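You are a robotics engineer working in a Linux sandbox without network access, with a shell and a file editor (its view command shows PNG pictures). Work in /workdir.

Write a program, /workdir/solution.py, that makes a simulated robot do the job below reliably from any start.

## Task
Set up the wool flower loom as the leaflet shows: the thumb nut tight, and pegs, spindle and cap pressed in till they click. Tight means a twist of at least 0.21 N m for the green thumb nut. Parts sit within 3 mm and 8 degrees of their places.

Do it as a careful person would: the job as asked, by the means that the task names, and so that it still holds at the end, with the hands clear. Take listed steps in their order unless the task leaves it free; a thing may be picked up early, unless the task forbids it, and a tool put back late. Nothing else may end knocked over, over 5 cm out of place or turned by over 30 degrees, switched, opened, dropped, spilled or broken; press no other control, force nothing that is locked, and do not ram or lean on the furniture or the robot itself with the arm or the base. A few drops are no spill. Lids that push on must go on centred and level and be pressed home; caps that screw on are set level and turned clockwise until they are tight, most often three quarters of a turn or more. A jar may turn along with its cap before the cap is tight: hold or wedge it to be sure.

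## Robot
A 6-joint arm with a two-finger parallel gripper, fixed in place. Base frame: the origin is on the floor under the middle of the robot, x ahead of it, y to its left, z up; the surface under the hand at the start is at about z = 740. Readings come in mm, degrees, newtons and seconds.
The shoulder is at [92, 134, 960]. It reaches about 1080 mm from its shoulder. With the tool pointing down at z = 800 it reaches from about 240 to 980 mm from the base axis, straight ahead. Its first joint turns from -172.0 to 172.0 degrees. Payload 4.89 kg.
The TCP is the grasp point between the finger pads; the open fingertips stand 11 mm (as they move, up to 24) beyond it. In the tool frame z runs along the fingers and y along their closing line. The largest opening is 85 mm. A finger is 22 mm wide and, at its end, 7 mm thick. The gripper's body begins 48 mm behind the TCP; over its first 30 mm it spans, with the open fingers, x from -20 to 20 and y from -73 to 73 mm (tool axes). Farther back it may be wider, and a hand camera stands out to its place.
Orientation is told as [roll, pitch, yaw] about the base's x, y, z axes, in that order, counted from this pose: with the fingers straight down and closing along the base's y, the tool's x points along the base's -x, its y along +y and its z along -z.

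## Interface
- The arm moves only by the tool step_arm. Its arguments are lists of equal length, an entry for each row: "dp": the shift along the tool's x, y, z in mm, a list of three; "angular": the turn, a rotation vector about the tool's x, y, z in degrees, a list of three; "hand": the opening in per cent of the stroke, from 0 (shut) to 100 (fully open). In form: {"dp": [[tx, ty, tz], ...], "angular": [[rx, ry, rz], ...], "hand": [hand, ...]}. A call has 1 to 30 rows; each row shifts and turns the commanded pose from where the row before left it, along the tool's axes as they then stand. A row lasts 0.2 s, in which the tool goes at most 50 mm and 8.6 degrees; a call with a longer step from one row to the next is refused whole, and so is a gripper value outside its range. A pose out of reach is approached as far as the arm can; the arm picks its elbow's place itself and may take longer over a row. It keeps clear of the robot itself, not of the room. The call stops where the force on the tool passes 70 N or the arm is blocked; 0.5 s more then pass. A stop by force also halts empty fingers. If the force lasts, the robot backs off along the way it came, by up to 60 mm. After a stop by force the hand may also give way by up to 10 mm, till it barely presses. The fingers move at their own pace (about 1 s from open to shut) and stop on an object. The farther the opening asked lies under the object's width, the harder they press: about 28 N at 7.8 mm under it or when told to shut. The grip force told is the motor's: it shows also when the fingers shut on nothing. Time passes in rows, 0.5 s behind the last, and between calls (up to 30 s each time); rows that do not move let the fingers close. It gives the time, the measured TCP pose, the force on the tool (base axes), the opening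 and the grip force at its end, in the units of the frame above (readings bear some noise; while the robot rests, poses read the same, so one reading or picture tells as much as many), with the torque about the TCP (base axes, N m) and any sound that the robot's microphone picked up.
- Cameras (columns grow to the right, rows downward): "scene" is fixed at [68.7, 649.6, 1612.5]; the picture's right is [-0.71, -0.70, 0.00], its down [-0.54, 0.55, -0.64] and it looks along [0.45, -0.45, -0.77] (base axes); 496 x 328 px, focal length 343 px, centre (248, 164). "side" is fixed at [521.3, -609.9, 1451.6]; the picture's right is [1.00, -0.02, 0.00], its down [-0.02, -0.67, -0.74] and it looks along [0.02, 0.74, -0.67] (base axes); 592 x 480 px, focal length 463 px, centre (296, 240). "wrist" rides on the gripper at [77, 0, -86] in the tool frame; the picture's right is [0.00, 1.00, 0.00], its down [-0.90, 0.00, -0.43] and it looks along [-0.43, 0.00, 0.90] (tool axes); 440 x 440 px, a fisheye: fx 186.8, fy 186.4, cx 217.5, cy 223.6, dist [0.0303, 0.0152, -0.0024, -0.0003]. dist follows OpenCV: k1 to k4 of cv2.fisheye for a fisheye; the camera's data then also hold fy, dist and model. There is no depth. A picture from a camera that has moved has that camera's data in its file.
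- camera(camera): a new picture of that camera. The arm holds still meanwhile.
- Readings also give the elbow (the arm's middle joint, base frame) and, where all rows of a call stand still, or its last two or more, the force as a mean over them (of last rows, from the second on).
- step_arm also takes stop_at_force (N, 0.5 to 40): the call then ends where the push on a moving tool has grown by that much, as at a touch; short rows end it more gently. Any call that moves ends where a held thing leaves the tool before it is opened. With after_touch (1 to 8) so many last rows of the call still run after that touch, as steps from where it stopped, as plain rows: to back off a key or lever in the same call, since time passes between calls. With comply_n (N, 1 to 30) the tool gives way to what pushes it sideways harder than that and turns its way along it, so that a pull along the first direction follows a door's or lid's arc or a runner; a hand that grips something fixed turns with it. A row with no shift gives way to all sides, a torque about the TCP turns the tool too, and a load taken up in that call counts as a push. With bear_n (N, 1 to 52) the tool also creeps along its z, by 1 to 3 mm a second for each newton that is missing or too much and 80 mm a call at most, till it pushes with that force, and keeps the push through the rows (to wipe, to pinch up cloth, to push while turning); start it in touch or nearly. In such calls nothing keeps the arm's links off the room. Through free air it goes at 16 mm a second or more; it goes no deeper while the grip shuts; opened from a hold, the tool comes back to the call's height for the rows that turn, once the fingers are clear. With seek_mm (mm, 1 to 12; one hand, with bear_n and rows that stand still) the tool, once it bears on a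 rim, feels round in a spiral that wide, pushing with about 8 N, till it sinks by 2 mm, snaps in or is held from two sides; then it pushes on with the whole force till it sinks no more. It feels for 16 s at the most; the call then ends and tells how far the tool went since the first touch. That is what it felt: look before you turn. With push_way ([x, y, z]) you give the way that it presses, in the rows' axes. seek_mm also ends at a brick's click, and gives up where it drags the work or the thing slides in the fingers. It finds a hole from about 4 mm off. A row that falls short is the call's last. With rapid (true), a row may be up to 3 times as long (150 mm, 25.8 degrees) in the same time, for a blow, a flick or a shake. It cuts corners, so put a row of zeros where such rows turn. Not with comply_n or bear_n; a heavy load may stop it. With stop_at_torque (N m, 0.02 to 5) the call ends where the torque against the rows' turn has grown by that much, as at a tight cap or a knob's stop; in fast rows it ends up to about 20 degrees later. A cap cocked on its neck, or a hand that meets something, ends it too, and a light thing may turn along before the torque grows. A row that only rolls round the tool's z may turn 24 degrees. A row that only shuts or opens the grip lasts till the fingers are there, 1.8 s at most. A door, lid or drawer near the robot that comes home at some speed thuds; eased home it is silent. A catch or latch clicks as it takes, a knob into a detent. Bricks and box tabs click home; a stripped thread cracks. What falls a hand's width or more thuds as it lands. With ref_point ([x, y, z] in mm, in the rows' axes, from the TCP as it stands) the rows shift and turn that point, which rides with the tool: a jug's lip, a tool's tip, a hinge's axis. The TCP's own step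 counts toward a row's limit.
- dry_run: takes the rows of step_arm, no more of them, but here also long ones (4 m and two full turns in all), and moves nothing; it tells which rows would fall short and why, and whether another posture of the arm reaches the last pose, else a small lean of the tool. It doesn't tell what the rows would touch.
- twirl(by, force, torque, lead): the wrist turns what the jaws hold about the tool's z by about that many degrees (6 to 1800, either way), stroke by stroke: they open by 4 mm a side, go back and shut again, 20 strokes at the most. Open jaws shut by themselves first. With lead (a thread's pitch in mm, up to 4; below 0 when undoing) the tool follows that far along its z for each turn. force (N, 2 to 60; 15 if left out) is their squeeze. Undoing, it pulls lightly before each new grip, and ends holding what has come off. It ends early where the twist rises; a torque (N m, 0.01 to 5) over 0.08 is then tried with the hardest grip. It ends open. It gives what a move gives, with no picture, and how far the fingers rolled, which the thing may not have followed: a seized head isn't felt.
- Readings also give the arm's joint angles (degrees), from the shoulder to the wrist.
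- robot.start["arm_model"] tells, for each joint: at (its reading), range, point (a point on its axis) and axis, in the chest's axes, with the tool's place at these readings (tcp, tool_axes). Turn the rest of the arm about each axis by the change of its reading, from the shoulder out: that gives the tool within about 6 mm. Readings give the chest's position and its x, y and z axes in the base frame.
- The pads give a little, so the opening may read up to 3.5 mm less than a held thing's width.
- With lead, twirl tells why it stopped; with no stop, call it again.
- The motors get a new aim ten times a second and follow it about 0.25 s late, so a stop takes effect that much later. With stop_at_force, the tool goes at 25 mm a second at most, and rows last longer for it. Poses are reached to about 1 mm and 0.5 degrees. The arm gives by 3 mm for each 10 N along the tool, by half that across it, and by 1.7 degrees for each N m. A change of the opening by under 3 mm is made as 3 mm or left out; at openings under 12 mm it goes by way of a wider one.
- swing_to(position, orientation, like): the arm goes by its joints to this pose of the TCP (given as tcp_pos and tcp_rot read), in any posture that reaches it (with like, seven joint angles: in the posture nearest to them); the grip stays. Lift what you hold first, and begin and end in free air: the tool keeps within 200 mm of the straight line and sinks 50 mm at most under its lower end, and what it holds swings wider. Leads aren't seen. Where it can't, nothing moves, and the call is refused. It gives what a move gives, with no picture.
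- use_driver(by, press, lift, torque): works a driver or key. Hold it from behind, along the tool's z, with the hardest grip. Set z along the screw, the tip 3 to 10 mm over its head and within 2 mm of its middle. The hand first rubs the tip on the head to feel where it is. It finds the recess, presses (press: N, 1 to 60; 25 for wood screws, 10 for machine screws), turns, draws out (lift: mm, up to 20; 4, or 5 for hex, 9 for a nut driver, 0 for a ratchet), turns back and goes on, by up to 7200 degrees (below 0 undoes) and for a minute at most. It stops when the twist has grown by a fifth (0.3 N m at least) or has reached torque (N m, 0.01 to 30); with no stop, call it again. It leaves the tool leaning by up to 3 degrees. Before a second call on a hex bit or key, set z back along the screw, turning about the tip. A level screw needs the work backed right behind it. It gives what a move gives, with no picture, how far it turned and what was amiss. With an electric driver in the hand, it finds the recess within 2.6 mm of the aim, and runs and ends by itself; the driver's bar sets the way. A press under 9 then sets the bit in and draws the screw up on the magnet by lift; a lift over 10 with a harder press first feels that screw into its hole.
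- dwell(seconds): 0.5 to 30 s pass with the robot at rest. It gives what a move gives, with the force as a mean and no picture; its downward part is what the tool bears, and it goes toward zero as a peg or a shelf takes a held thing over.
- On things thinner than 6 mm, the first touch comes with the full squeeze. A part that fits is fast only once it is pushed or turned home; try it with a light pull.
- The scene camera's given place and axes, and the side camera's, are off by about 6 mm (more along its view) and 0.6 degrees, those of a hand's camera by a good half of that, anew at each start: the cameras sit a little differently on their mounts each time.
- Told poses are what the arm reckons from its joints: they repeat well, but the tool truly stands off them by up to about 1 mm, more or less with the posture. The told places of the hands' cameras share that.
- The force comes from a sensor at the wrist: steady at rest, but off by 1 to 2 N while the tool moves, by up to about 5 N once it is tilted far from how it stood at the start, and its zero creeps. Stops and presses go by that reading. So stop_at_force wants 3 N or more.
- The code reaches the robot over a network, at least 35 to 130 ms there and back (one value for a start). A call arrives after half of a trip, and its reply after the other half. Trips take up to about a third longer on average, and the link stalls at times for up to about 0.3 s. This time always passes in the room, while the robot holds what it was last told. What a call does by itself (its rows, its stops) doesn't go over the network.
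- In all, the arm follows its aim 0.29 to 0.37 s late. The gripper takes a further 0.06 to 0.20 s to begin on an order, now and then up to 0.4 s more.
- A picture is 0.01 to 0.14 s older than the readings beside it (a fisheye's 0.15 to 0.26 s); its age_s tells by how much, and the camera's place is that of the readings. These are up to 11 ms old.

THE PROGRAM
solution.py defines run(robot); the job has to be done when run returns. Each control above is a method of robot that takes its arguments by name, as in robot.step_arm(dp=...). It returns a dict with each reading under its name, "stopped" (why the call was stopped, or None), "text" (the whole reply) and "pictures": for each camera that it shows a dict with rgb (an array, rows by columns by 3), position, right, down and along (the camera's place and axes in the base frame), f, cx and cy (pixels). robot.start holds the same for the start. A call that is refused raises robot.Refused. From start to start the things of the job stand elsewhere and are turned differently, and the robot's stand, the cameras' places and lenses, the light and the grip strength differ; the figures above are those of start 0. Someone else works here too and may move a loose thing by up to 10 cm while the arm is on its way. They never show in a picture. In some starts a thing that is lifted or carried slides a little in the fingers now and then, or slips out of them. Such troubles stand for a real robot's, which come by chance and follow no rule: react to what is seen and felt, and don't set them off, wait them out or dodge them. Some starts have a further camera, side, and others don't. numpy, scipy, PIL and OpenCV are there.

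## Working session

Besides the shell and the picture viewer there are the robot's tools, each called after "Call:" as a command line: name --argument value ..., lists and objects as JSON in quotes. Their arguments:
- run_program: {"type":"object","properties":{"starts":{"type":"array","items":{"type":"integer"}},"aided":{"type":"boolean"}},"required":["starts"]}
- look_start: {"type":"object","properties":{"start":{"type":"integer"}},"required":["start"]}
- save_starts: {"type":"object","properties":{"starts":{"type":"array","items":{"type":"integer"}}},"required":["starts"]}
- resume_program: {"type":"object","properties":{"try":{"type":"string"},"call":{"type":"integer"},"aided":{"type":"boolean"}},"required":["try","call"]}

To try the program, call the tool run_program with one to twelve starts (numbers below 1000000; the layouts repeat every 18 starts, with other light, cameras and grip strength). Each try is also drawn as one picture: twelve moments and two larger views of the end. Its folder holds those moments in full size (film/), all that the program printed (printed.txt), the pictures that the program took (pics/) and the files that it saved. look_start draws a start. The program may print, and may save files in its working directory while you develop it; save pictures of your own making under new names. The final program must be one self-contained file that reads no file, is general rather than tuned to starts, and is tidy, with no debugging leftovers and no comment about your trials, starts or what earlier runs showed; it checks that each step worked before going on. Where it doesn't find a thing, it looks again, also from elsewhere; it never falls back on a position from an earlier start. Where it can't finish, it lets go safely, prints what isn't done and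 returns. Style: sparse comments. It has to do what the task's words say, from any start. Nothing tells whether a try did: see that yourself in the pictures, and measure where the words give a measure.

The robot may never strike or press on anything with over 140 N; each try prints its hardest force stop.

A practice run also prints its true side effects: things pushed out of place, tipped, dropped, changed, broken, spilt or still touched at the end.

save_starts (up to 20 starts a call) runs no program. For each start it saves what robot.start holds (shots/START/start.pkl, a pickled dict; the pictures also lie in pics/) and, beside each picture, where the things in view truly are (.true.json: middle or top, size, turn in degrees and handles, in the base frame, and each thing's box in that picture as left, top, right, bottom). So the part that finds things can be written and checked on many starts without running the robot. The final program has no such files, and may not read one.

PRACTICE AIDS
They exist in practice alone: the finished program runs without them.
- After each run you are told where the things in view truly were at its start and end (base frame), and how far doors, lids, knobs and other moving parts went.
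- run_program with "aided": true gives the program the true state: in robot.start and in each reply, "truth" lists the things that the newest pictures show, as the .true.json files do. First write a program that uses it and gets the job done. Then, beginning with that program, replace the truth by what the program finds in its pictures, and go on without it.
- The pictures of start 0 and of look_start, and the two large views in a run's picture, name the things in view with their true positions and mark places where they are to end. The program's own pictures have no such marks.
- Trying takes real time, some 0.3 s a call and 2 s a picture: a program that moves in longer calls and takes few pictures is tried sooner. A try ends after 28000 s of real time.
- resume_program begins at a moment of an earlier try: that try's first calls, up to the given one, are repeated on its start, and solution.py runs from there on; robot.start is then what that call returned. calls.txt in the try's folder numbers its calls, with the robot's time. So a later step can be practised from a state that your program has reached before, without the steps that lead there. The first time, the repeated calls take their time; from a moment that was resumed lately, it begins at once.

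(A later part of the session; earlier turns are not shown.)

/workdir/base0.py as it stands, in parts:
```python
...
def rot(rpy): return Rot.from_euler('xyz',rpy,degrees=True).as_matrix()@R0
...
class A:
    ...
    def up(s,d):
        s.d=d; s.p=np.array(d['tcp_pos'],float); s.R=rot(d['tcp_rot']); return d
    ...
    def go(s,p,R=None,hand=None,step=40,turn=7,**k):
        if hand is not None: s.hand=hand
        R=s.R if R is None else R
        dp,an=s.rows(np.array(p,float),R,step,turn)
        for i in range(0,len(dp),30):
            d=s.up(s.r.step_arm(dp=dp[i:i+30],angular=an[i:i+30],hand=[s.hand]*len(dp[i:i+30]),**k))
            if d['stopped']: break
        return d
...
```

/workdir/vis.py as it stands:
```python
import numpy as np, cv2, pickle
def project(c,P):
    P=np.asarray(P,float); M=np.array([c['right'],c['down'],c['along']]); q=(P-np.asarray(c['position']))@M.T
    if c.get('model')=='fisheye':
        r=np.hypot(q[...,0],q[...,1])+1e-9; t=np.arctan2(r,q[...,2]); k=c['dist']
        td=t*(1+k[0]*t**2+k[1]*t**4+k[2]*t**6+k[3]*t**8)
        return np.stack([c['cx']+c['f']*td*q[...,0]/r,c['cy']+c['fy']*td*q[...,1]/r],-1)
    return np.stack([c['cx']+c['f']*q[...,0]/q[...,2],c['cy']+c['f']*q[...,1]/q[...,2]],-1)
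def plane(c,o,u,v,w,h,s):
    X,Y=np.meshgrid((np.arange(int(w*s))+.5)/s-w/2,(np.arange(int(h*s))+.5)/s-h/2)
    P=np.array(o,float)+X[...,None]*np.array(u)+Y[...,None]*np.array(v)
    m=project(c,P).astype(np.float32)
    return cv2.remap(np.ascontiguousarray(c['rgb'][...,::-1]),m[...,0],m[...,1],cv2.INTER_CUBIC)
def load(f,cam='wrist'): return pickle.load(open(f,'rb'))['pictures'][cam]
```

View /workdir/v/a.png

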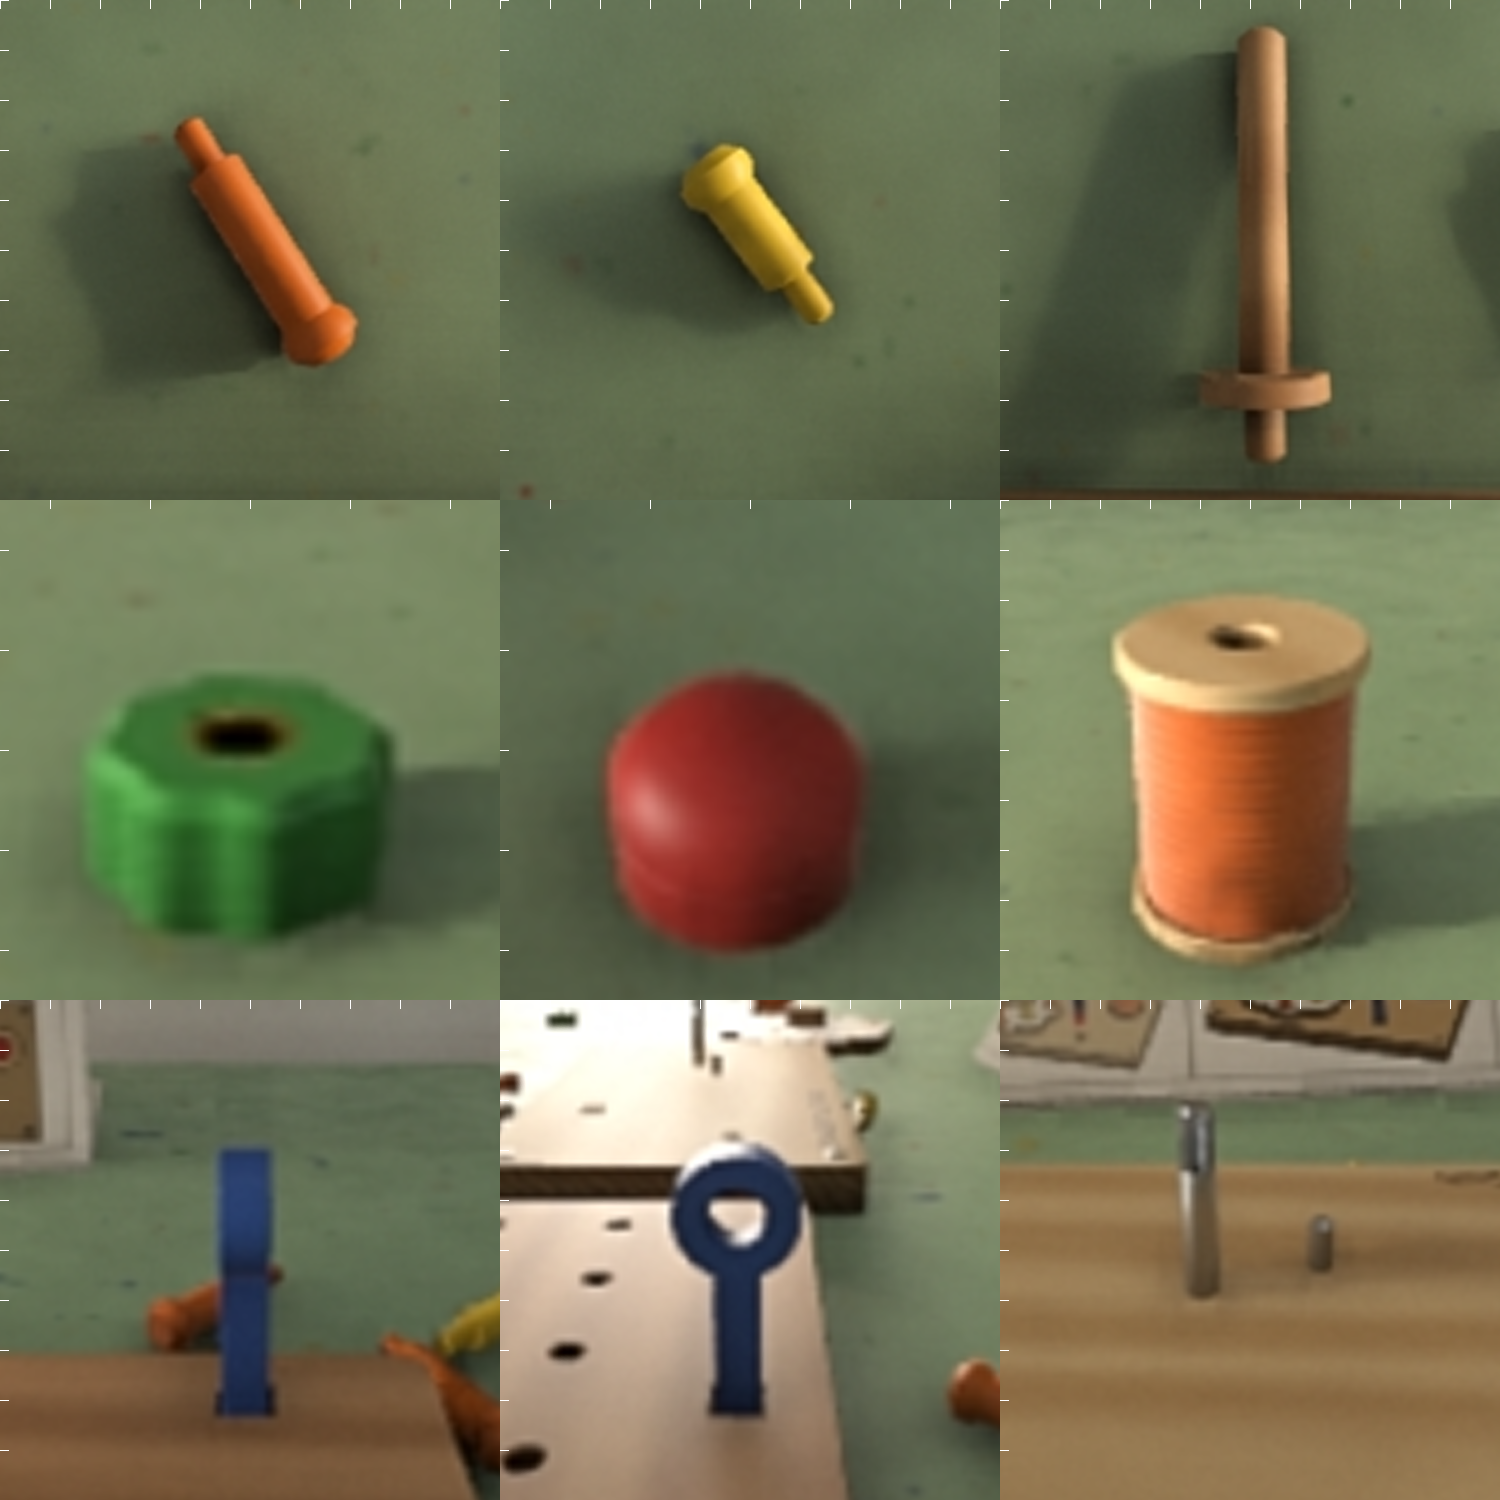

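View /workdir/v/b.png

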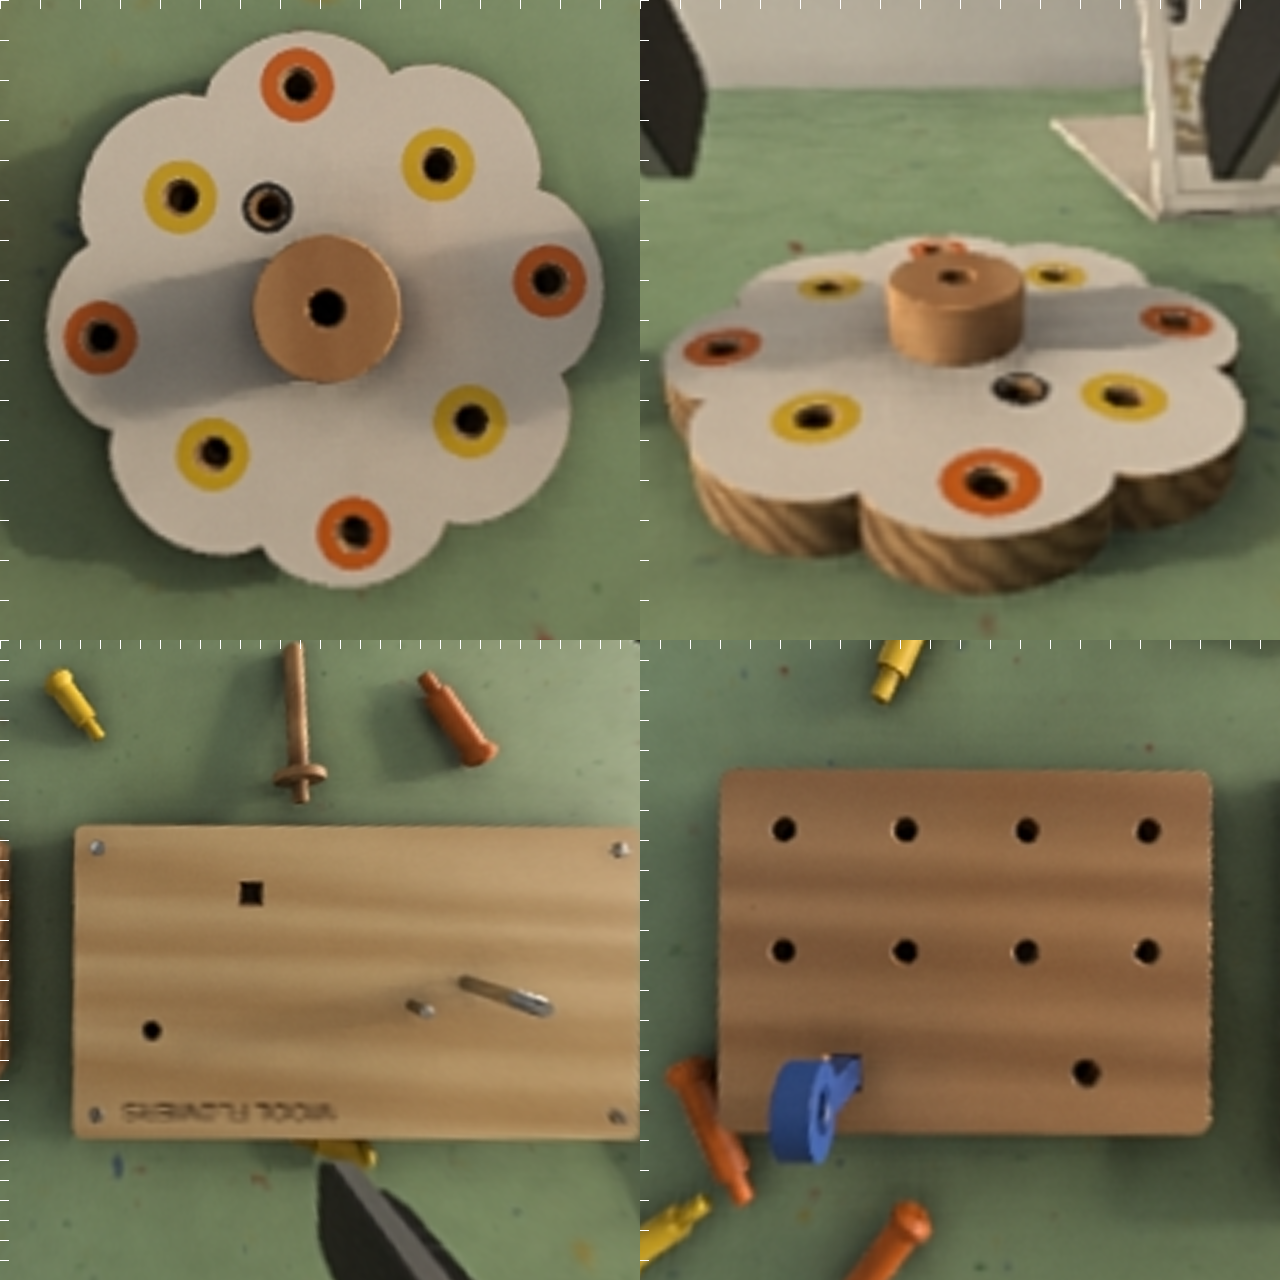

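```bash
cd /workdir; python3 -c "
from vis import *
D='runs/005_start3/'
out=[]
print(pickle.load(open(D+'g1w.pkl','rb')).keys())
for n,ax in (('g1',0),('g2',1),('g4',1)):
    c=load(D+n+'.pkl','side'); z=np.array(c['down']); al=np.array(c['along']); ri=np.array(c['right'])
    x=-ri if n=='g1' else -al
    R=np.array([x,np.cross(z,x),z]).T; p=np.array([344.3,-219.5,1041.3])
    s=1.8;w=280;h=340
    im=plane(c,p-110*R[:,2],R[:,ax],R[:,2],w,h,s)
    im=(255*(im/255.)**.55).astype(np.uint8)
    for k in range(-140,141,20):
        q=int((k+w/2)*s); cv2.line(im,(q,0),(q,2000),(0,255,255) if k==0 else (0,140,0),1); cv2.putText(im,str(k),(q-10,10),0,.35,(0,0,255))
    for k in range(-280,61,20):
        q=int((k+110+h/2)*s); cv2.line(im,(0,q),(2000,q),(0,255,255) if k==0 else (0,140,0),1); cv2.putText(im,str(k),(0,q),0,.35,(0,0,255))
    out.append(im)
a=np.hstack(out)
b=np.hstack([cv2.resize((255*(load(D+n+'w.pkl')['rgb'][...,::-1]/255.)**.6).astype(np.uint8),(504,504)) for n in ('g2','g3','g4')])
cv2.imwrite('v/g.png',np.vstack([a,b]))
" && echo ok
```

```text
dict_keys(['stopped', 'text', 'taken', 'pictures'])
ok
```

View /workdir/v/g.png

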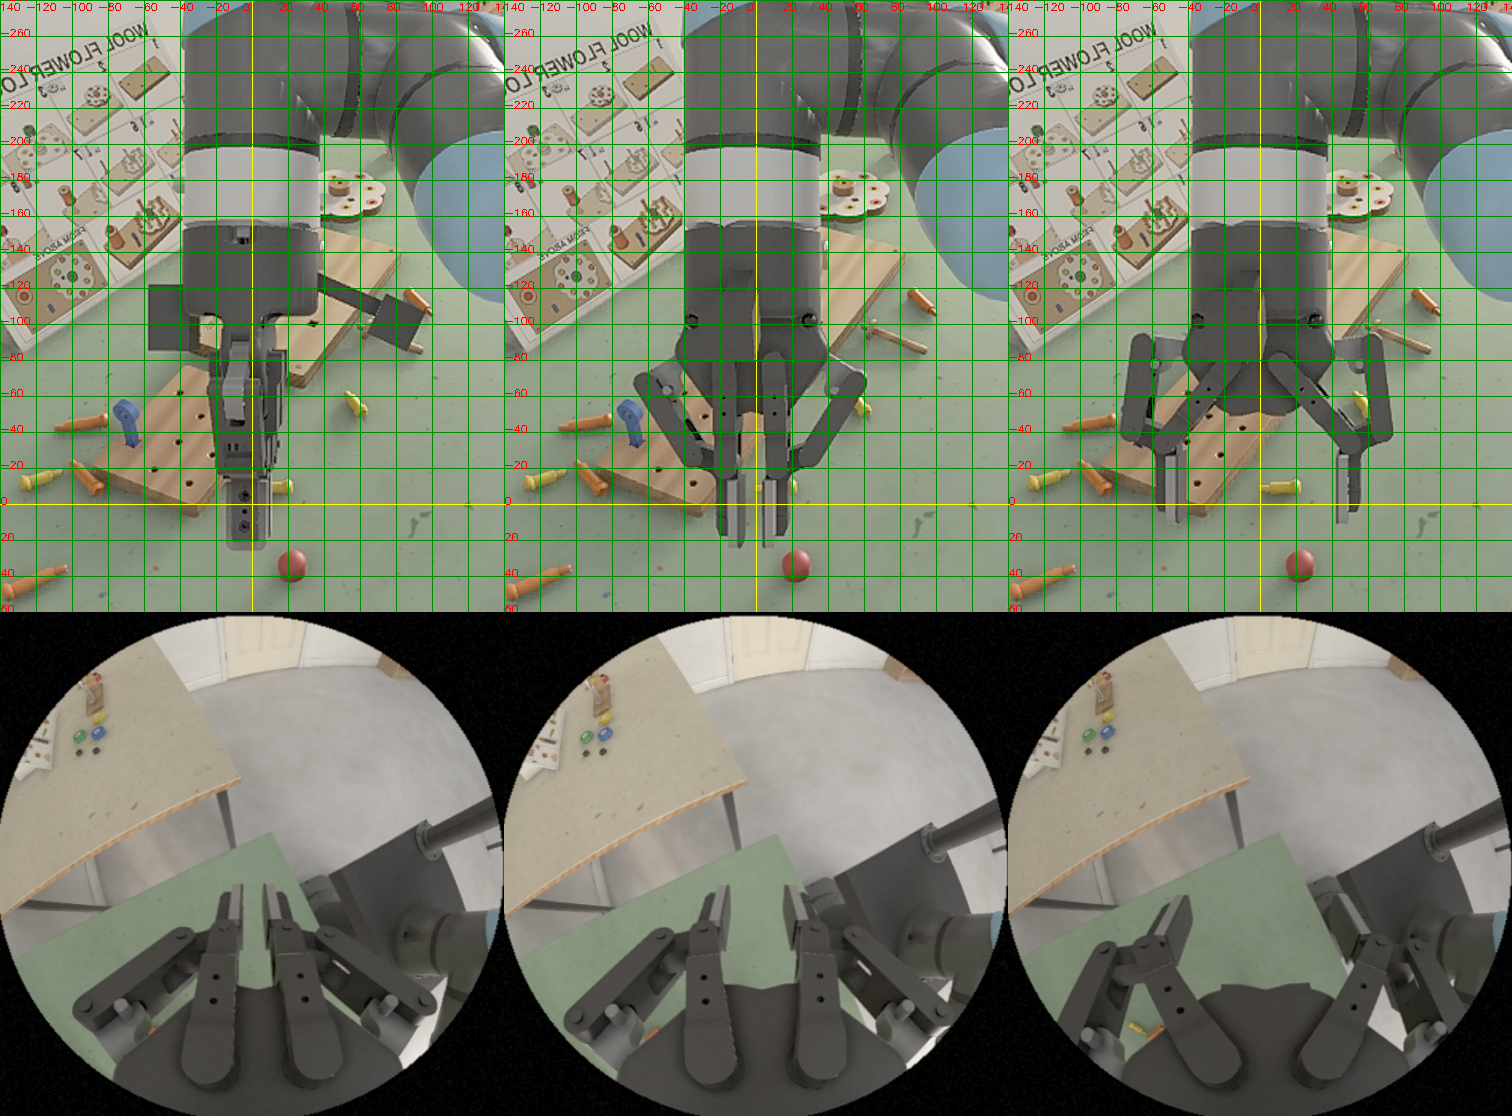

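```bash
cd /workdir; cat base0.py > solution.py; cat >> solution.py <<'E'
def run(robot):
    a=A(robot)
    R=rot([0,0,0])
    def st(dp,n=1,an=(0,0,0),**k):
        d=a.up(robot.step_arm(dp=[list(dp)]*n,angular=[list(an)]*n,hand=[a.hand]*n,**k)); return d
    def sh(t): print(t,a.d['time_s'],a.d['tcp_pos'],a.d['tcp_rot'],a.d['wrist_force'],a.d['opening'],a.d['stopped'])
    a.go([480,480,800],R); sh('go')
    for i in range(3): st([0,0,0]); sh('zero')
    for i in range(6): st([0,.2,0]); sh('y.2')
    for i in range(3): st([0,-.5,0]); sh('y-.5')
    for i in range(3): st([1,0,0]); sh('x1')
    st([0,10,0],4); sh('y40'); st([0,-10,0],4); sh('y-40'); st([0,10,0],4); sh('y40'); st([0,-10,0],4); sh('y-40')
    for h in (100,75,60,40,28,20,14,0):
        a.hand=h; st([0,0,0],6); 
        a.go([480,480,772],R)
        d=st([0,0,1.0],30,stop_at_force=4); sh('touch%d'%h)
        if h==100: print(d['text'])
        st([0,0,0],3); sh('  still')
        st([0,0,-10],2); sh('  up')
    for z,c,n in ((790,[560,280],'base'),(790,[580,32],'block')):
        a.go([*a.p[:2],860],R); a.go([*c,860],R); a.go([*c,z+5],R)
        d=st([0,0,1.0],30,stop_at_force=4); sh(n); st([0,0,0],3); sh('  still')
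    a.go([*a.p[:2],860],R)
    for z,c,n in ((840,[590,345],'bolt'),(800,[680,561],'hub'),(790,[650,545],'disc')):
        a.go([*a.p[:2],870],R); a.go([*c,870],R); a.go([*c,z],R)
        d=st([0,0,1.0],30,stop_at_force=4); sh(n); st([0,0,0],3); sh('  still')
    a.go([*a.p[:2],900],R)
E
```

```text
(no output)
```

Call:
run_program --starts '[3]'

```text
start 3: the program ran to its end; ended at 140 s after 87 calls; force stops 0; side effects: none; picture: runs/006_start3/film.png
truly, at the start (base frame, mm): white petal disc middle [680.0, 561.0, 755.0], turned -173.0 degrees; orange wool bobbin middle [655.0, 738.0, 770.0], turned -140.0 degrees; blue yarn guide middle [637.0, -10.0, 782.0], turned -90.0 degrees; green thumb nut middle [456.0, 657.0, 748.0], turned -123.0 degrees; orange loom peg middle [621.0, -178.0, 747.0], turned 122.0 degrees; orange loom peg middle [465.0, 358.0, 747.0], turned -147.0 degrees; orange loom peg middle [662.0, -60.0, 747.0], turned -54.0 degrees; orange loom peg middle [714.0, -2.0, 747.0], turned 40.0 degrees; yellow loom peg middle [460.0, 154.0, 747.0], turned 105.0 degrees; yellow loom peg middle [482.0, 8.0, 747.0], turned 43.0 degrees; yellow loom peg middle [698.0, 294.0, 747.0], turned -17.0 degrees; yellow loom peg middle [700.0, -81.0, 747.0], turned 57.0 degrees; wooden spindle middle [469.0, 272.0, 750.0], turned 89.0 degrees; red spindle cap middle [418.0, -65.0, 750.0], turned 95.0 degrees; peg block middle [595.0, 32.0, 750.0], turned -90.0 degrees; leaflet middle [925.0, 287.0, 873.0], turned -82.0 degrees
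truly, at the end (base frame, mm): white petal disc middle [680.0, 561.0, 755.0], turned -173.0 degrees; orange wool bobbin middle [655.0, 738.0, 770.0], turned -140.0 degrees; blue yarn guide middle [637.0, -10.0, 782.0], turned -90.0 degrees; green thumb nut middle [456.0, 657.0, 748.0], turned -123.0 degrees; orange loom peg middle [621.0, -178.0, 747.0], turned 122.0 degrees; orange loom peg middle [465.0, 358.0, 747.0], turned -147.0 degrees; orange loom peg middle [662.0, -60.0, 747.0], turned -54.0 degrees; orange loom peg middle [714.0, -2.0, 747.0], turned 40.0 degrees; yellow loom peg middle [460.0, 154.0, 747.0], turned 105.0 degrees; yellow loom peg middle [482.0, 8.0, 747.0], turned 43.0 degrees; yellow loom peg middle [698.0, 294.0, 747.0], turned -17.0 degrees; yellow loom peg middle [700.0, -81.0, 747.0], turned 57.0 degrees; wooden spindle middle [469.0, 272.0, 750.0], turned 89.0 degrees; red spindle cap middle [418.0, -65.0, 750.0], turned 95.0 degrees; leaflet middle [925.0, 287.0, 873.0], turned -82.0 degrees
0.4, -0.2] 24.4 None
touch20 72.2 [480.7, 480.3, 764.2] [0.0, 0.0, -0.1] [0.7, 0.5, 0.6] 17.0 stopped in row 10: the force on the tool changed by as much as was asked; the commanded pose now lies on the row's line, as far along as the tool got
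  still 73.5 [480.7, 480.3, 764.2] [0.0, 0.0, -0.1] [0.5, 0.3, 0.6] 17.0 None
  up 74.5 [480.3, 480.2, 783.7] [0.0, 0.0, -0.1] [0.7, 0.6, 0.0] 17.0 None
touch14 80.1 [479.9, 479.7, 764.2] [0.1, -0.1, 0.4] [0.6, 0.5, 0.6] 12.6 stopped in row 10: the force on the tool changed by as much as was asked; the commanded pose now lies on the row's line, as far along as the tool got
  still 81.3 [479.9, 479.7, 764.2] [0.1, -0.1, 0.4] [0.4, 0.1, 0.7] 12.6 None
  up 82.4 [479.8, 479.7, 784.4] [0.1, -0.1, 0.4] [0.1, 0.5, 0.3] 12.6 None
touch0 88.2 [480.1, 480.1, 763.9] [0.1, -0.1, -0.1] [0.4, 0.1, 0.6] 0.0 stopped in row 11: the force on the tool changed by as much as was asked; the commanded pose now lies on the row's line, as far along as the tool got
  still 89.5 [480.1, 480.1, 763.9] [0.1, -0.1, -0.1] [-0.1, 0.2, 0.6] 0.0 None
  up 90.5 [480.2, 480.0, 784.1] [0.1, -0.1, -0.1] [0.3, 0.4, -0.1] 0.0 None
base 97.6 [560.2, 280.2, 785.9] [0.1, 0.0, -0.1] [-0.4, 0.6, 0.6] 0.0 stopped in row 12: the force on the tool changed by as much as was asked; the commanded pose now lies on the row's line, as far along as the tool got
  still 98.8 [560.2, 280.3, 785.9] [0.1, -0.1, -0.1] [-0.1, 0.8, 0.1] 0.0 None
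block 106.5 [580.1, 31.8, 784.0] [0.0, 0.0, -0.1] [0.2, 0.1, 0.4] 0.0 stopped in row 14: the force on the tool changed by as much as was asked; the commanded pose now lies on the row's line, as far along as the tool got
  still 107.7 [580.1, 31.8, 784.0] [0.0, 0.0, -0.1] [0.0, -0.1, 0.5] 0.0 None
bolt 119.5 [590.0, 344.3, 810.1] [0.0, 0.0, 0.4] [0.3, -0.2, 0.0] 0.0 None
  still 120.8 [590.0, 344.3, 810.2] [0.0, 0.0, 0.4] [0.9, -0.1, 0.2] 0.0 None
hub 128.0 [679.5, 560.5, 794.0] [0.0, -0.1, -0.1] [-0.6, 0.5, 0.6] 0.0 stopped in row 9: the force on the tool changed by as much as was asked; the commanded pose now lies on the row's line, as far along as the tool got
  still 130.1 [679.3, 560.9, 794.0] [0.0, -0.1, -0.1] [0.7, -0.4, 2.2] 0.0 None
disc 137.1 [650.4, 545.2, 777.8] [-0.1, 0.1, -0.1] [0.0, 0.3, 0.2] 0.0 stopped in row 16: the force on the tool changed by as much as was asked; the commanded pose now lies on the row's line, as far along as the tool got
  still 138.4 [650.4, 545.3, 777.8] [-0.1, 0.1, -0.1] [0.0, 0.0, 0.1] 0.0 None
```

```bash
cd /workdir; cat runs/006_start3/printed.txt | cut -c1-170
```

```text
go 3.2 [479.9, 480.7, 799.9] [-0.1, 0.0, -0.1] [0.6, -0.1, 0.6] 85.1 None
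zero 4.0 [480.2, 480.4, 800.1] [0.0, 0.0, -0.1] [0.2, -0.2, 0.5] 85.1 None
zero 4.9 [480.2, 480.4, 800.1] [0.0, 0.0, -0.1] [0.0, 0.3, 0.6] 85.1 None
zero 5.8 [480.2, 480.4, 800.1] [0.0, 0.0, -0.1] [0.3, -0.2, 0.2] 85.1 None
y.2 6.6 [480.2, 480.4, 800.1] [0.0, 0.0, -0.1] [0.1, -0.2, 0.4] 85.1 None
y.2 7.5 [480.2, 480.4, 800.1] [0.0, 0.0, -0.1] [0.3, -0.4, 0.2] 85.1 None
y.2 8.3 [480.8, 480.9, 800.0] [-0.1, 0.1, -0.1] [0.0, 0.1, -0.1] 85.1 None
y.2 9.2 [480.8, 480.9, 800.1] [0.0, 0.0, -0.1] [0.4, 0.3, 0.4] 85.1 None
y.2 10.0 [480.8, 480.9, 800.1] [0.0, 0.0, -0.1] [0.1, 0.3, 0.0] 85.1 None
y.2 10.9 [480.1, 481.7, 800.0] [0.0, 0.0, -0.1] [-0.2, 0.0, -0.1] 85.1 None
y-.5 11.8 [480.9, 480.9, 800.0] [0.0, 0.1, -0.1] [-0.3, 0.5, 0.5] 85.1 None
y-.5 12.6 [480.0, 480.2, 799.9] [0.0, 0.0, -0.1] [0.2, 0.0, 0.5] 85.1 None
y-.5 13.5 [479.9, 480.1, 799.9] [0.0, 0.0, -0.1] [0.1, 0.3, 0.6] 85.1 None
x1 14.3 [479.2, 479.6, 800.2] [0.0, 0.0, -0.1] [0.3, 0.4, 0.3] 85.1 None
x1 15.2 [478.5, 480.2, 799.9] [0.0, 0.0, -0.1] [0.3, 0.3, 0.4] 85.1 None
x1 16.1 [477.9, 479.8, 799.9] [0.0, 0.0, -0.1] [0.3, 0.5, 0.5] 85.1 None
y40 17.5 [477.1, 520.3, 799.6] [-0.1, 0.0, -0.1] [0.3, 0.2, 0.5] 85.1 None
y-40 19.0 [477.1, 479.9, 799.9] [0.0, 0.0, -0.1] [0.0, 0.6, 0.4] 85.1 None
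y40 20.4 [477.1, 520.3, 799.5] [-0.1, 0.0, -0.1] [0.2, 0.3, -0.1] 85.1 None
y-40 21.9 [477.6, 480.0, 799.7] [0.0, 0.0, -0.1] [0.3, -0.4, -0.1] 85.1 None
touch100 30.0 [479.6, 480.2, 750.7] [0.0, 0.0, -0.1] [-0.1, 0.2, 1.1] 85.1 stopped in row 24: the force on the tool changed by as much as was asked; the commanded pose no
time_s: 30.0
tcp_pos: [479.6, 480.2, 750.7]
tcp_rot: [0.0, 0.0, -0.1]
wrist_force: [-0.1, 0.2, 1.1]
wrist_torque: [-0.05, 0.0, 0.03]
opening: 85.1
finger_force: 0.0
joint angles: [36.7, 39.1, 0.0, 100.2, 139.2, 90.0, 36.8]
elbow: [270.2, 166.0, 1290.1]
joints allow a turn about the tool's z of: [130.0, -210.0]
chest position: [-0.1, 0.2, 960.0]
chest axes: [[1.0, 0.0, 0.0], [0.0, 1.0, 0.0], [0.0, 0.0, 1.0]]
stopped in row 24: the force on the tool changed by as much as was asked; the commanded pose now lies on the row's line, as far along as the tool got
  still 31.3 [479.7, 480.2, 750.8] [0.0, 0.0, -0.1] [0.3, 0.2, 1.1] 85.1 None
  up 32.3 [479.2, 480.0, 770.7] [0.0, 0.0, -0.1] [0.0, 0.6, 0.3] 85.1 None
touch75 39.3 [480.6, 480.0, 757.7] [0.0, 0.0, 0.4] [-0.1, 0.1, 0.2] 64.4 stopped in row 17: the force on the tool changed by as much as was asked; the commanded pose now 
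  still 40.6 [480.6, 480.0, 757.8] [0.0, 0.0, 0.4] [0.0, 0.6, 0.3] 64.4 None
  up 41.6 [480.9, 479.9, 777.6] [0.0, 0.0, 0.4] [0.0, 0.3, -0.4] 64.4 None
touch60 48.1 [479.1, 480.1, 760.8] [0.0, 0.0, -0.1] [0.4, 0.2, 0.3] 51.1 stopped in row 15: the force on the tool changed by as much as was asked; the commanded pose now 
  still 49.3 [479.1, 480.1, 760.8] [0.0, 0.0, -0.1] [0.1, 0.4, 0.6] 51.1 None
  up 50.4 [479.2, 480.1, 780.6] [0.0, 0.0, -0.1] [0.4, -0.1, -0.3] 51.1 None
touch40 56.3 [480.6, 480.3, 762.9] [0.0, 0.0, -0.1] [0.2, 0.6, 0.9] 34.4 stopped in row 11: the force on the tool changed by as much as was asked; the commanded pose now 
  still 57.5 [480.6, 480.3, 762.9] [0.0, 0.0, -0.1] [0.6, 0.5, 0.7] 34.4 None
  up 58.6 [480.3, 480.2, 783.3] [0.0, 0.0, -0.1] [0.5, -0.1, 0.1] 34.4 None
touch28 64.4 [480.0, 479.7, 763.8] [0.0, 0.0, -0.1] [0.2, 0.0, 0.6] 24.4 stopped in row 11: the force on the tool changed by as much as was asked; the commanded pose now 
  still 65.6 [480.0, 479.7, 763.8] [0.0, 0.0, -0.1] [0.1, 0.0, 0.3] 24.4 None
  up 66.7 [479.6, 479.7, 783.7] [0.0, 0.0, -0.1] [-0.2, 0.4, -0.2] 24.4 None
touch20 72.2 [480.7, 480.3, 764.2] [0.0, 0.0, -0.1] [0.7, 0.5, 0.6] 17.0 stopped in row 10: the force on the tool changed by as much as was asked; the commanded pose now 
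  still 73.5 [480.7, 480.3, 764.2] [0.0, 0.0, -0.1] [0.5, 0.3, 0.6] 17.0 None
  up 74.5 [480.3, 480.2, 783.7] [0.0, 0.0, -0.1] [0.7, 0.6, 0.0] 17.0 None
touch14 80.1 [479.9, 479.7, 764.2] [0.1, -0.1, 0.4] [0.6, 0.5, 0.6] 12.6 stopped in row 10: the force on the tool changed by as much as was asked; the commanded pose now 
  still 81.3 [479.9, 479.7, 764.2] [0.1, -0.1, 0.4] [0.4, 0.1, 0.7] 12.6 None
  up 82.4 [479.8, 479.7, 784.4] [0.1, -0.1, 0.4] [0.1, 0.5, 0.3] 12.6 None
touch0 88.2 [480.1, 480.1, 763.9] [0.1, -0.1, -0.1] [0.4, 0.1, 0.6] 0.0 stopped in row 11: the force on the tool changed by as much as was asked; the commanded pose now l
  still 89.5 [480.1, 480.1, 763.9] [0.1, -0.1, -0.1] [-0.1, 0.2, 0.6] 0.0 None
  up 90.5 [480.2, 480.0, 784.1] [0.1, -0.1, -0.1] [0.3, 0.4, -0.1] 0.0 None
base 97.6 [560.2, 280.2, 785.9] [0.1, 0.0, -0.1] [-0.4, 0.6, 0.6] 0.0 stopped in row 12: the force on the tool changed by as much as was asked; the commanded pose now lie
  still 98.8 [560.2, 280.3, 785.9] [0.1, -0.1, -0.1] [-0.1, 0.8, 0.1] 0.0 None
block 106.5 [580.1, 31.8, 784.0] [0.0, 0.0, -0.1] [0.2, 0.1, 0.4] 0.0 stopped in row 14: the force on the tool changed by as much as was asked; the commanded pose now lie
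  still 107.7 [580.1, 31.8, 784.0] [0.0, 0.0, -0.1] [0.0, -0.1, 0.5] 0.0 None
bolt 119.5 [590.0, 344.3, 810.1] [0.0, 0.0, 0.4] [0.3, -0.2, 0.0] 0.0 None
  still 120.8 [590.0, 344.3, 810.2] [0.0, 0.0, 0.4] [0.9, -0.1, 0.2] 0.0 None
hub 128.0 [679.5, 560.5, 794.0] [0.0, -0.1, -0.1] [-0.6, 0.5, 0.6] 0.0 stopped in row 9: the force on the tool changed by as much as was asked; the commanded pose now lie
  still 130.1 [679.3, 560.9, 794.0] [0.0, -0.1, -0.1] [0.7, -0.4, 2.2] 0.0 None
disc 137.1 [650.4, 545.2, 777.8] [-0.1, 0.1, -0.1] [0.0, 0.3, 0.2] 0.0 stopped in row 16: the force on the tool changed by as much as was asked; the commanded pose now li
  still 138.4 [650.4, 545.3, 777.8] [-0.1, 0.1, -0.1] [0.0, 0.0, 0.1] 0.0 None
```

```bash
cd /workdir; mkdir -p src; cat > src/a_geo.py <<'E'
"""Sets up the wool flower loom: disc, nut, yellow pegs, orange pegs, spindle, bobbin, cap, guide."""
import cv2
import numpy as np
from scipy import ndimage
from scipy.optimize import least_squares
from scipy.spatial.transform import Rotation

UP = np.array([0.0, 0.0, 1.0])


class Failed(Exception):
    """A step could not be done."""


def unit(v):
    v = np.asarray(v, float)
    return v / np.linalg.norm(v, axis=-1, keepdims=True)


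def turn(axis, degrees):
    return Rotation.from_rotvec(unit(axis) * np.radians(degrees)).as_matrix()


def heading(degrees):
    return np.array([np.cos(np.radians(degrees)), np.sin(np.radians(degrees)), 0.0])


def bearing(v):
    return float(np.degrees(np.arctan2(v[1], v[0])))


def wrap(degrees, period=360.0):
    return (degrees + period / 2) % period - period / 2


def at_height(p, z):
    return np.array([p[0], p[1], z], float)


def apart(p, q):
    return float(np.hypot(p[0] - q[0], p[1] - q[1]))


def tool_axes(yaw, lean=0.0):
    """Tool axes as columns. The camera is on the side opposite to yaw; lean > 0 lowers that side."""
    return turn(UP, yaw) @ turn([0, 1, 0], -lean) @ np.diag([-1.0, 1.0, -1.0])


def angle_between(R, Q):
    return float(np.degrees(Rotation.from_matrix(R.T @ Q).magnitude()))


class View:
    """A picture of the fisheye on the wrist; mount corrects the camera's told place."""

    def __init__(self, picture, mount):
        self.picture = picture
        self.rgb = np.asarray(picture['rgb'], np.float32)
        self.focal = np.array([picture['f'], picture['fy']], float)
        self.middle = np.array([picture['cx'], picture['cy']], float)
        self.place(mount)

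    def place(self, mount):
        axes = np.array([self.picture[k] for k in ('right', 'down', 'along')], float)
        self.eye = np.asarray(self.picture['position'], float) + mount[:3] @ axes
        self.axes = Rotation.from_rotvec(np.radians(mount[3:6])).as_matrix() @ axes

    def bend(self, t):
        k, q = self.picture['dist'], t * t
        return t * (1 + q * (k[0] + q * (k[1] + q * (k[2] + q * k[3]))))

    def project(self, points):
        q = (np.asarray(points, float) - self.eye) @ self.axes.T
        r = np.hypot(q[..., 0], q[..., 1]) + 1e-9
        scale = self.bend(np.minimum(np.arctan2(r, q[..., 2]), 1.6)) / r
        return self.middle + self.focal * q[..., :2] * scale[..., None]

    def rays(self, pixels):
        q = (np.asarray(pixels, float) - self.middle) / self.focal
        r = np.hypot(q[..., 0], q[..., 1]) + 1e-9
        table = np.linspace(0, 1.6, 400)
        t = np.interp(r, self.bend(table), table)
        return np.concatenate([q * (np.sin(t) / r)[..., None], np.cos(t)[..., None]], -1) @ self.axes

    def on_plane(self, pixels, z):
        d = self.rays(pixels)
        return self.eye + d * ((z - self.eye[2]) / d[..., 2])[..., None]

    def sample(self, image, points):
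        uv = self.project(points).astype(np.float32)
        return cv2.remap(image, uv[..., 0], uv[..., 1], cv2.INTER_LINEAR)


class Patch:
    """A level grid of points: rows run along x, columns along y."""

    def __init__(self, middle, z, half, step):
        half = np.broadcast_to(half, 2)
        self.step, self.z = step, z
        self.origin = np.asarray(middle[:2], float) - half
        x, y = (self.origin[i] + step * np.arange(int(2 * half[i] / step) + 1) for i in (0, 1))
        self.points = np.stack(np.meshgrid(x, y, [z], indexing='ij'), -1)[:, :, 0]

    def point(self, row, col):
        return at_height(self.origin + self.step * np.array([row, col], float), self.z)
E
cat > cal_off.py <<'E'
exec(open('src/a_geo.py').read())
import pickle,glob
D='runs/004_start3/'
def L(n,m=np.zeros(6)): return View(pickle.load(open(D+n+'.pkl','rb'))['pictures']['wrist'],m)
def blob(v,P,r,search=7):
    p=Patch(P,P[2],search+r+4,.4); g=v.sample(v.rgb.mean(2),p.points)
    s=cv2.GaussianBlur(g,(0,0),r*.5/.4); d=np.linalg.norm(p.points-P,axis=-1)
    i=np.unravel_index(np.argmin(np.where(d<search,s,1e9)),s.shape); c=p.point(*i)
    for _ in range(3):
        d=np.linalg.norm(p.points-c,axis=-1); bg=np.median(g[(d>r+1.5)&(d<r+4)]); lo=g[d<r].min()
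        if lo>.55*bg: return None
        w=np.clip(((bg-g)/(bg-lo)-.25)/.5,0,1)*(d<r+2); c=(p.points*w[...,None]).sum((0,1))/w.sum()
    return c
pts=[[556.5,245.5,762],[625,196,762]]+[[x,y,760] for x in (553,593) for y in (-27,13,53,93)]+[[633,73,760]]
pts=np.array(pts,float); rad=[5.5,4.3]+[4]*9
names=['cal%d'%i for i in range(7)]+['base0','base1','blk0']
obs=[]
for n in names:
    v=L(n)
    for j,P in enumerate(pts):
        d=P-v.eye
        if np.hypot(*d[:2])>-d[2]*.9: continue
        uv=v.project(P)
        if uv[1]>255: continue
        c=blob(v,P,rad[j])
        if c is not None: obs.append((n,j,v.project(c)))
V={n:L(n) for n in names}
for freef in (0,1):
  def res(x):
    for v in V.values(): v.place(x[:6]); v.focal=np.array([186.8,186.4])*(1+freef*x[6]/100)
    P=np.c_[x[8:].reshape(-1,2),pts[:,2]+x[7]]
    return np.concatenate([(V[n].project(P[j])-uv)/.2 for n,j,uv in obs]+[x[:3]/4,x[3:6]/.5,[x[6]/2,x[7]/2]])
  r=least_squares(res,np.r_[np.zeros(8),pts[:,:2].ravel()],loss='soft_l1')
  sd=np.sqrt(np.diag(np.linalg.inv(r.jac.T@r.jac)))
  print(np.round(r.x[:8],2),np.round(sd[:8],2),len(obs)); print(np.round(r.x[8:].reshape(-1,2),2).tolist())
  e=r.fun[:2*len(obs)].reshape(-1,2)*.2
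  for n in names:
    k=[i for i,o in enumerate(obs) if o[0]==n]
    if k: print(n,len(k),np.round(e[k].mean(0),2),np.round(e[k].std(0),2))
E
python3 cal_off.py
```

```text
[-2.36  2.34 -4.66  0.56 -0.34  0.19 -0.   -0.94] [0.3  0.33 0.53 0.06 0.06 0.05 2.   0.55] 63
[[559.07, 245.04], [629.14, 194.88], [552.21, -30.15], [552.14, 11.59], [552.06, 53.32], [552.05, 95.16], [593.92, -30.24], [594.04, 11.62], [594.08, 53.26], [593.98, 95.11], [635.76, 74.13]]
cal0 9 [-0.3  -0.28] [0.19 0.17]
cal1 11 [0.08 0.22] [0.1  0.16]
cal2 11 [-0.01 -0.11] [0.07 0.14]
cal3 7 [ 0.3 -0. ] [0.33 0.29]
cal4 6 [-0.07  0.17] [0.29 0.24]
cal5 5 [-0.07  0.11] [0.21 0.13]
cal6 2 [0.05 0.35] [0.07 0.04]
base0 1 [-0.22 -0.3 ] [0. 0.]
base1 2 [ 1.07 -0.1 ] [0.21 0.09]
blk0 9 [-0.03  0.01] [0.09 0.13]
[-2.21  2.48 -5.07  0.52 -0.3   0.19  0.23 -1.  ] [0.35 0.37 0.74 0.08 0.07 0.05 0.28 0.56] 63
[[559.06, 245.03], [629.14, 194.88], [552.2, -30.11], [552.11, 11.64], [552.05, 53.37], [552.05, 95.21], [593.92, -30.22], [594.02, 11.67], [594.07, 53.32], [593.97, 95.15], [635.75, 74.17]]
cal0 9 [-0.29 -0.29] [0.18 0.18]
cal1 11 [0.09 0.23] [0.11 0.16]
cal2 11 [-0.02 -0.13] [0.07 0.16]
cal3 7 [0.3 0. ] [0.34 0.27]
cal4 6 [-0.06  0.18] [0.27 0.23]
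cal5 5 [-0.08  0.11] [0.2  0.13]
cal6 2 [0.04 0.34] [0.07 0.02]
base0 1 [-0.19 -0.29] [0. 0.]
base1 2 [ 0.96 -0.1 ] [0.13 0.14]
blk0 9 [-0.03  0.01] [0.09 0.12]
```

```bash
cd /workdir; cat > dv.py <<'E'
import pickle,glob
def L(f,m):
    d=pickle.load(open(f,'rb')); return View(d['pictures']['wrist'] if 'pictures' in d else d,np.array(m,float))
def bgr(v): return np.ascontiguousarray(v.rgb[...,::-1])
def flat(v,c,u,w,size,s,grid=5,gamma=.8):
    size=np.broadcast_to(size,2)
    X,Y=np.meshgrid((np.arange(int(size[0]*s))+.5)/s-size[0]/2,(np.arange(int(size[1]*s))+.5)/s-size[1]/2)
    P=np.array(c,float)+X[...,None]*np.array(u)+Y[...,None]*np.array(w)
    uv=v.project(P).astype(np.float32); im=cv2.remap(bgr(v),uv[...,0],uv[...,1],cv2.INTER_CUBIC)
    im=(255*(np.clip(im,0,255)/255)**gamma).astype(np.uint8)
    if grid:
      for i in np.arange(-int(size[0]/2/grid),size[0]/2/grid):
        for j in np.arange(-int(size[1]/2/grid),size[1]/2/grid):
            cv2.circle(im,(int((i*grid+size[0]/2)*s),int((j*grid+size[1]/2)*s)),2 if i==0 or j==0 else 1,(255,255,0) if (i%2==0 and j%2==0) else (255,0,0),-1)
    return im
def face(v,c,size,s,**k):
    a=unit(np.array(c)-v.eye); u=unit(np.cross(a,UP)); return flat(v,c,u,np.cross(a,u),size,s,**k)
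def top(v,c,size,s,**k): return flat(v,c,[0,1,0],[1,0,0],size,s,**k)
def sheet(ims,cols,f):
    h=max(i.shape[0] for i in ims); w=max(i.shape[1] for i in ims)
    ims=[cv2.copyMakeBorder(i,0,h-i.shape[0],0,w-i.shape[1],0) for i in ims]
    ims+=[np.zeros_like(ims[0])]*(-len(ims)%cols)
    cv2.imwrite(f,np.vstack([np.hstack(ims[i:i+cols]) for i in range(0,len(ims),cols)]))
E
cat > t1.py <<'E'
exec(open('src/a_geo.py').read()); exec(open('dv.py').read())
m=[-2.36,2.34,-4.66,.56,-.34,.19]; D='runs/004_start3/'
a=top(L(D+'cal6.pkl',m),[594,295,761],(300,180),3.3,grid=10)
b=top(L(D+'base0.pkl',m),[594,350,761],(90,90),6.6,grid=5)
c=flat(L(D+'base2.pkl',m),[594,350,761+25],[0,-1,0],[0,0,-1],(70,70),8.5,grid=5)
d=top(L(D+'disc0.pkl',m),[679,561.5,753],(150,150),3.96,grid=10)
e=flat(L(D+'gd2.pkl',m),[636,-9.5,739+45],[1,0,0],[0,0,-1],(46,70),8.5,grid=5)
cv2.imwrite('v/a.png',np.vstack([np.hstack([a,b]),np.hstack([c[:594,:594],d,cv2.resize(e,(396,594))])]))
E
python3 t1.py && echo ok
```

```text
ok
```

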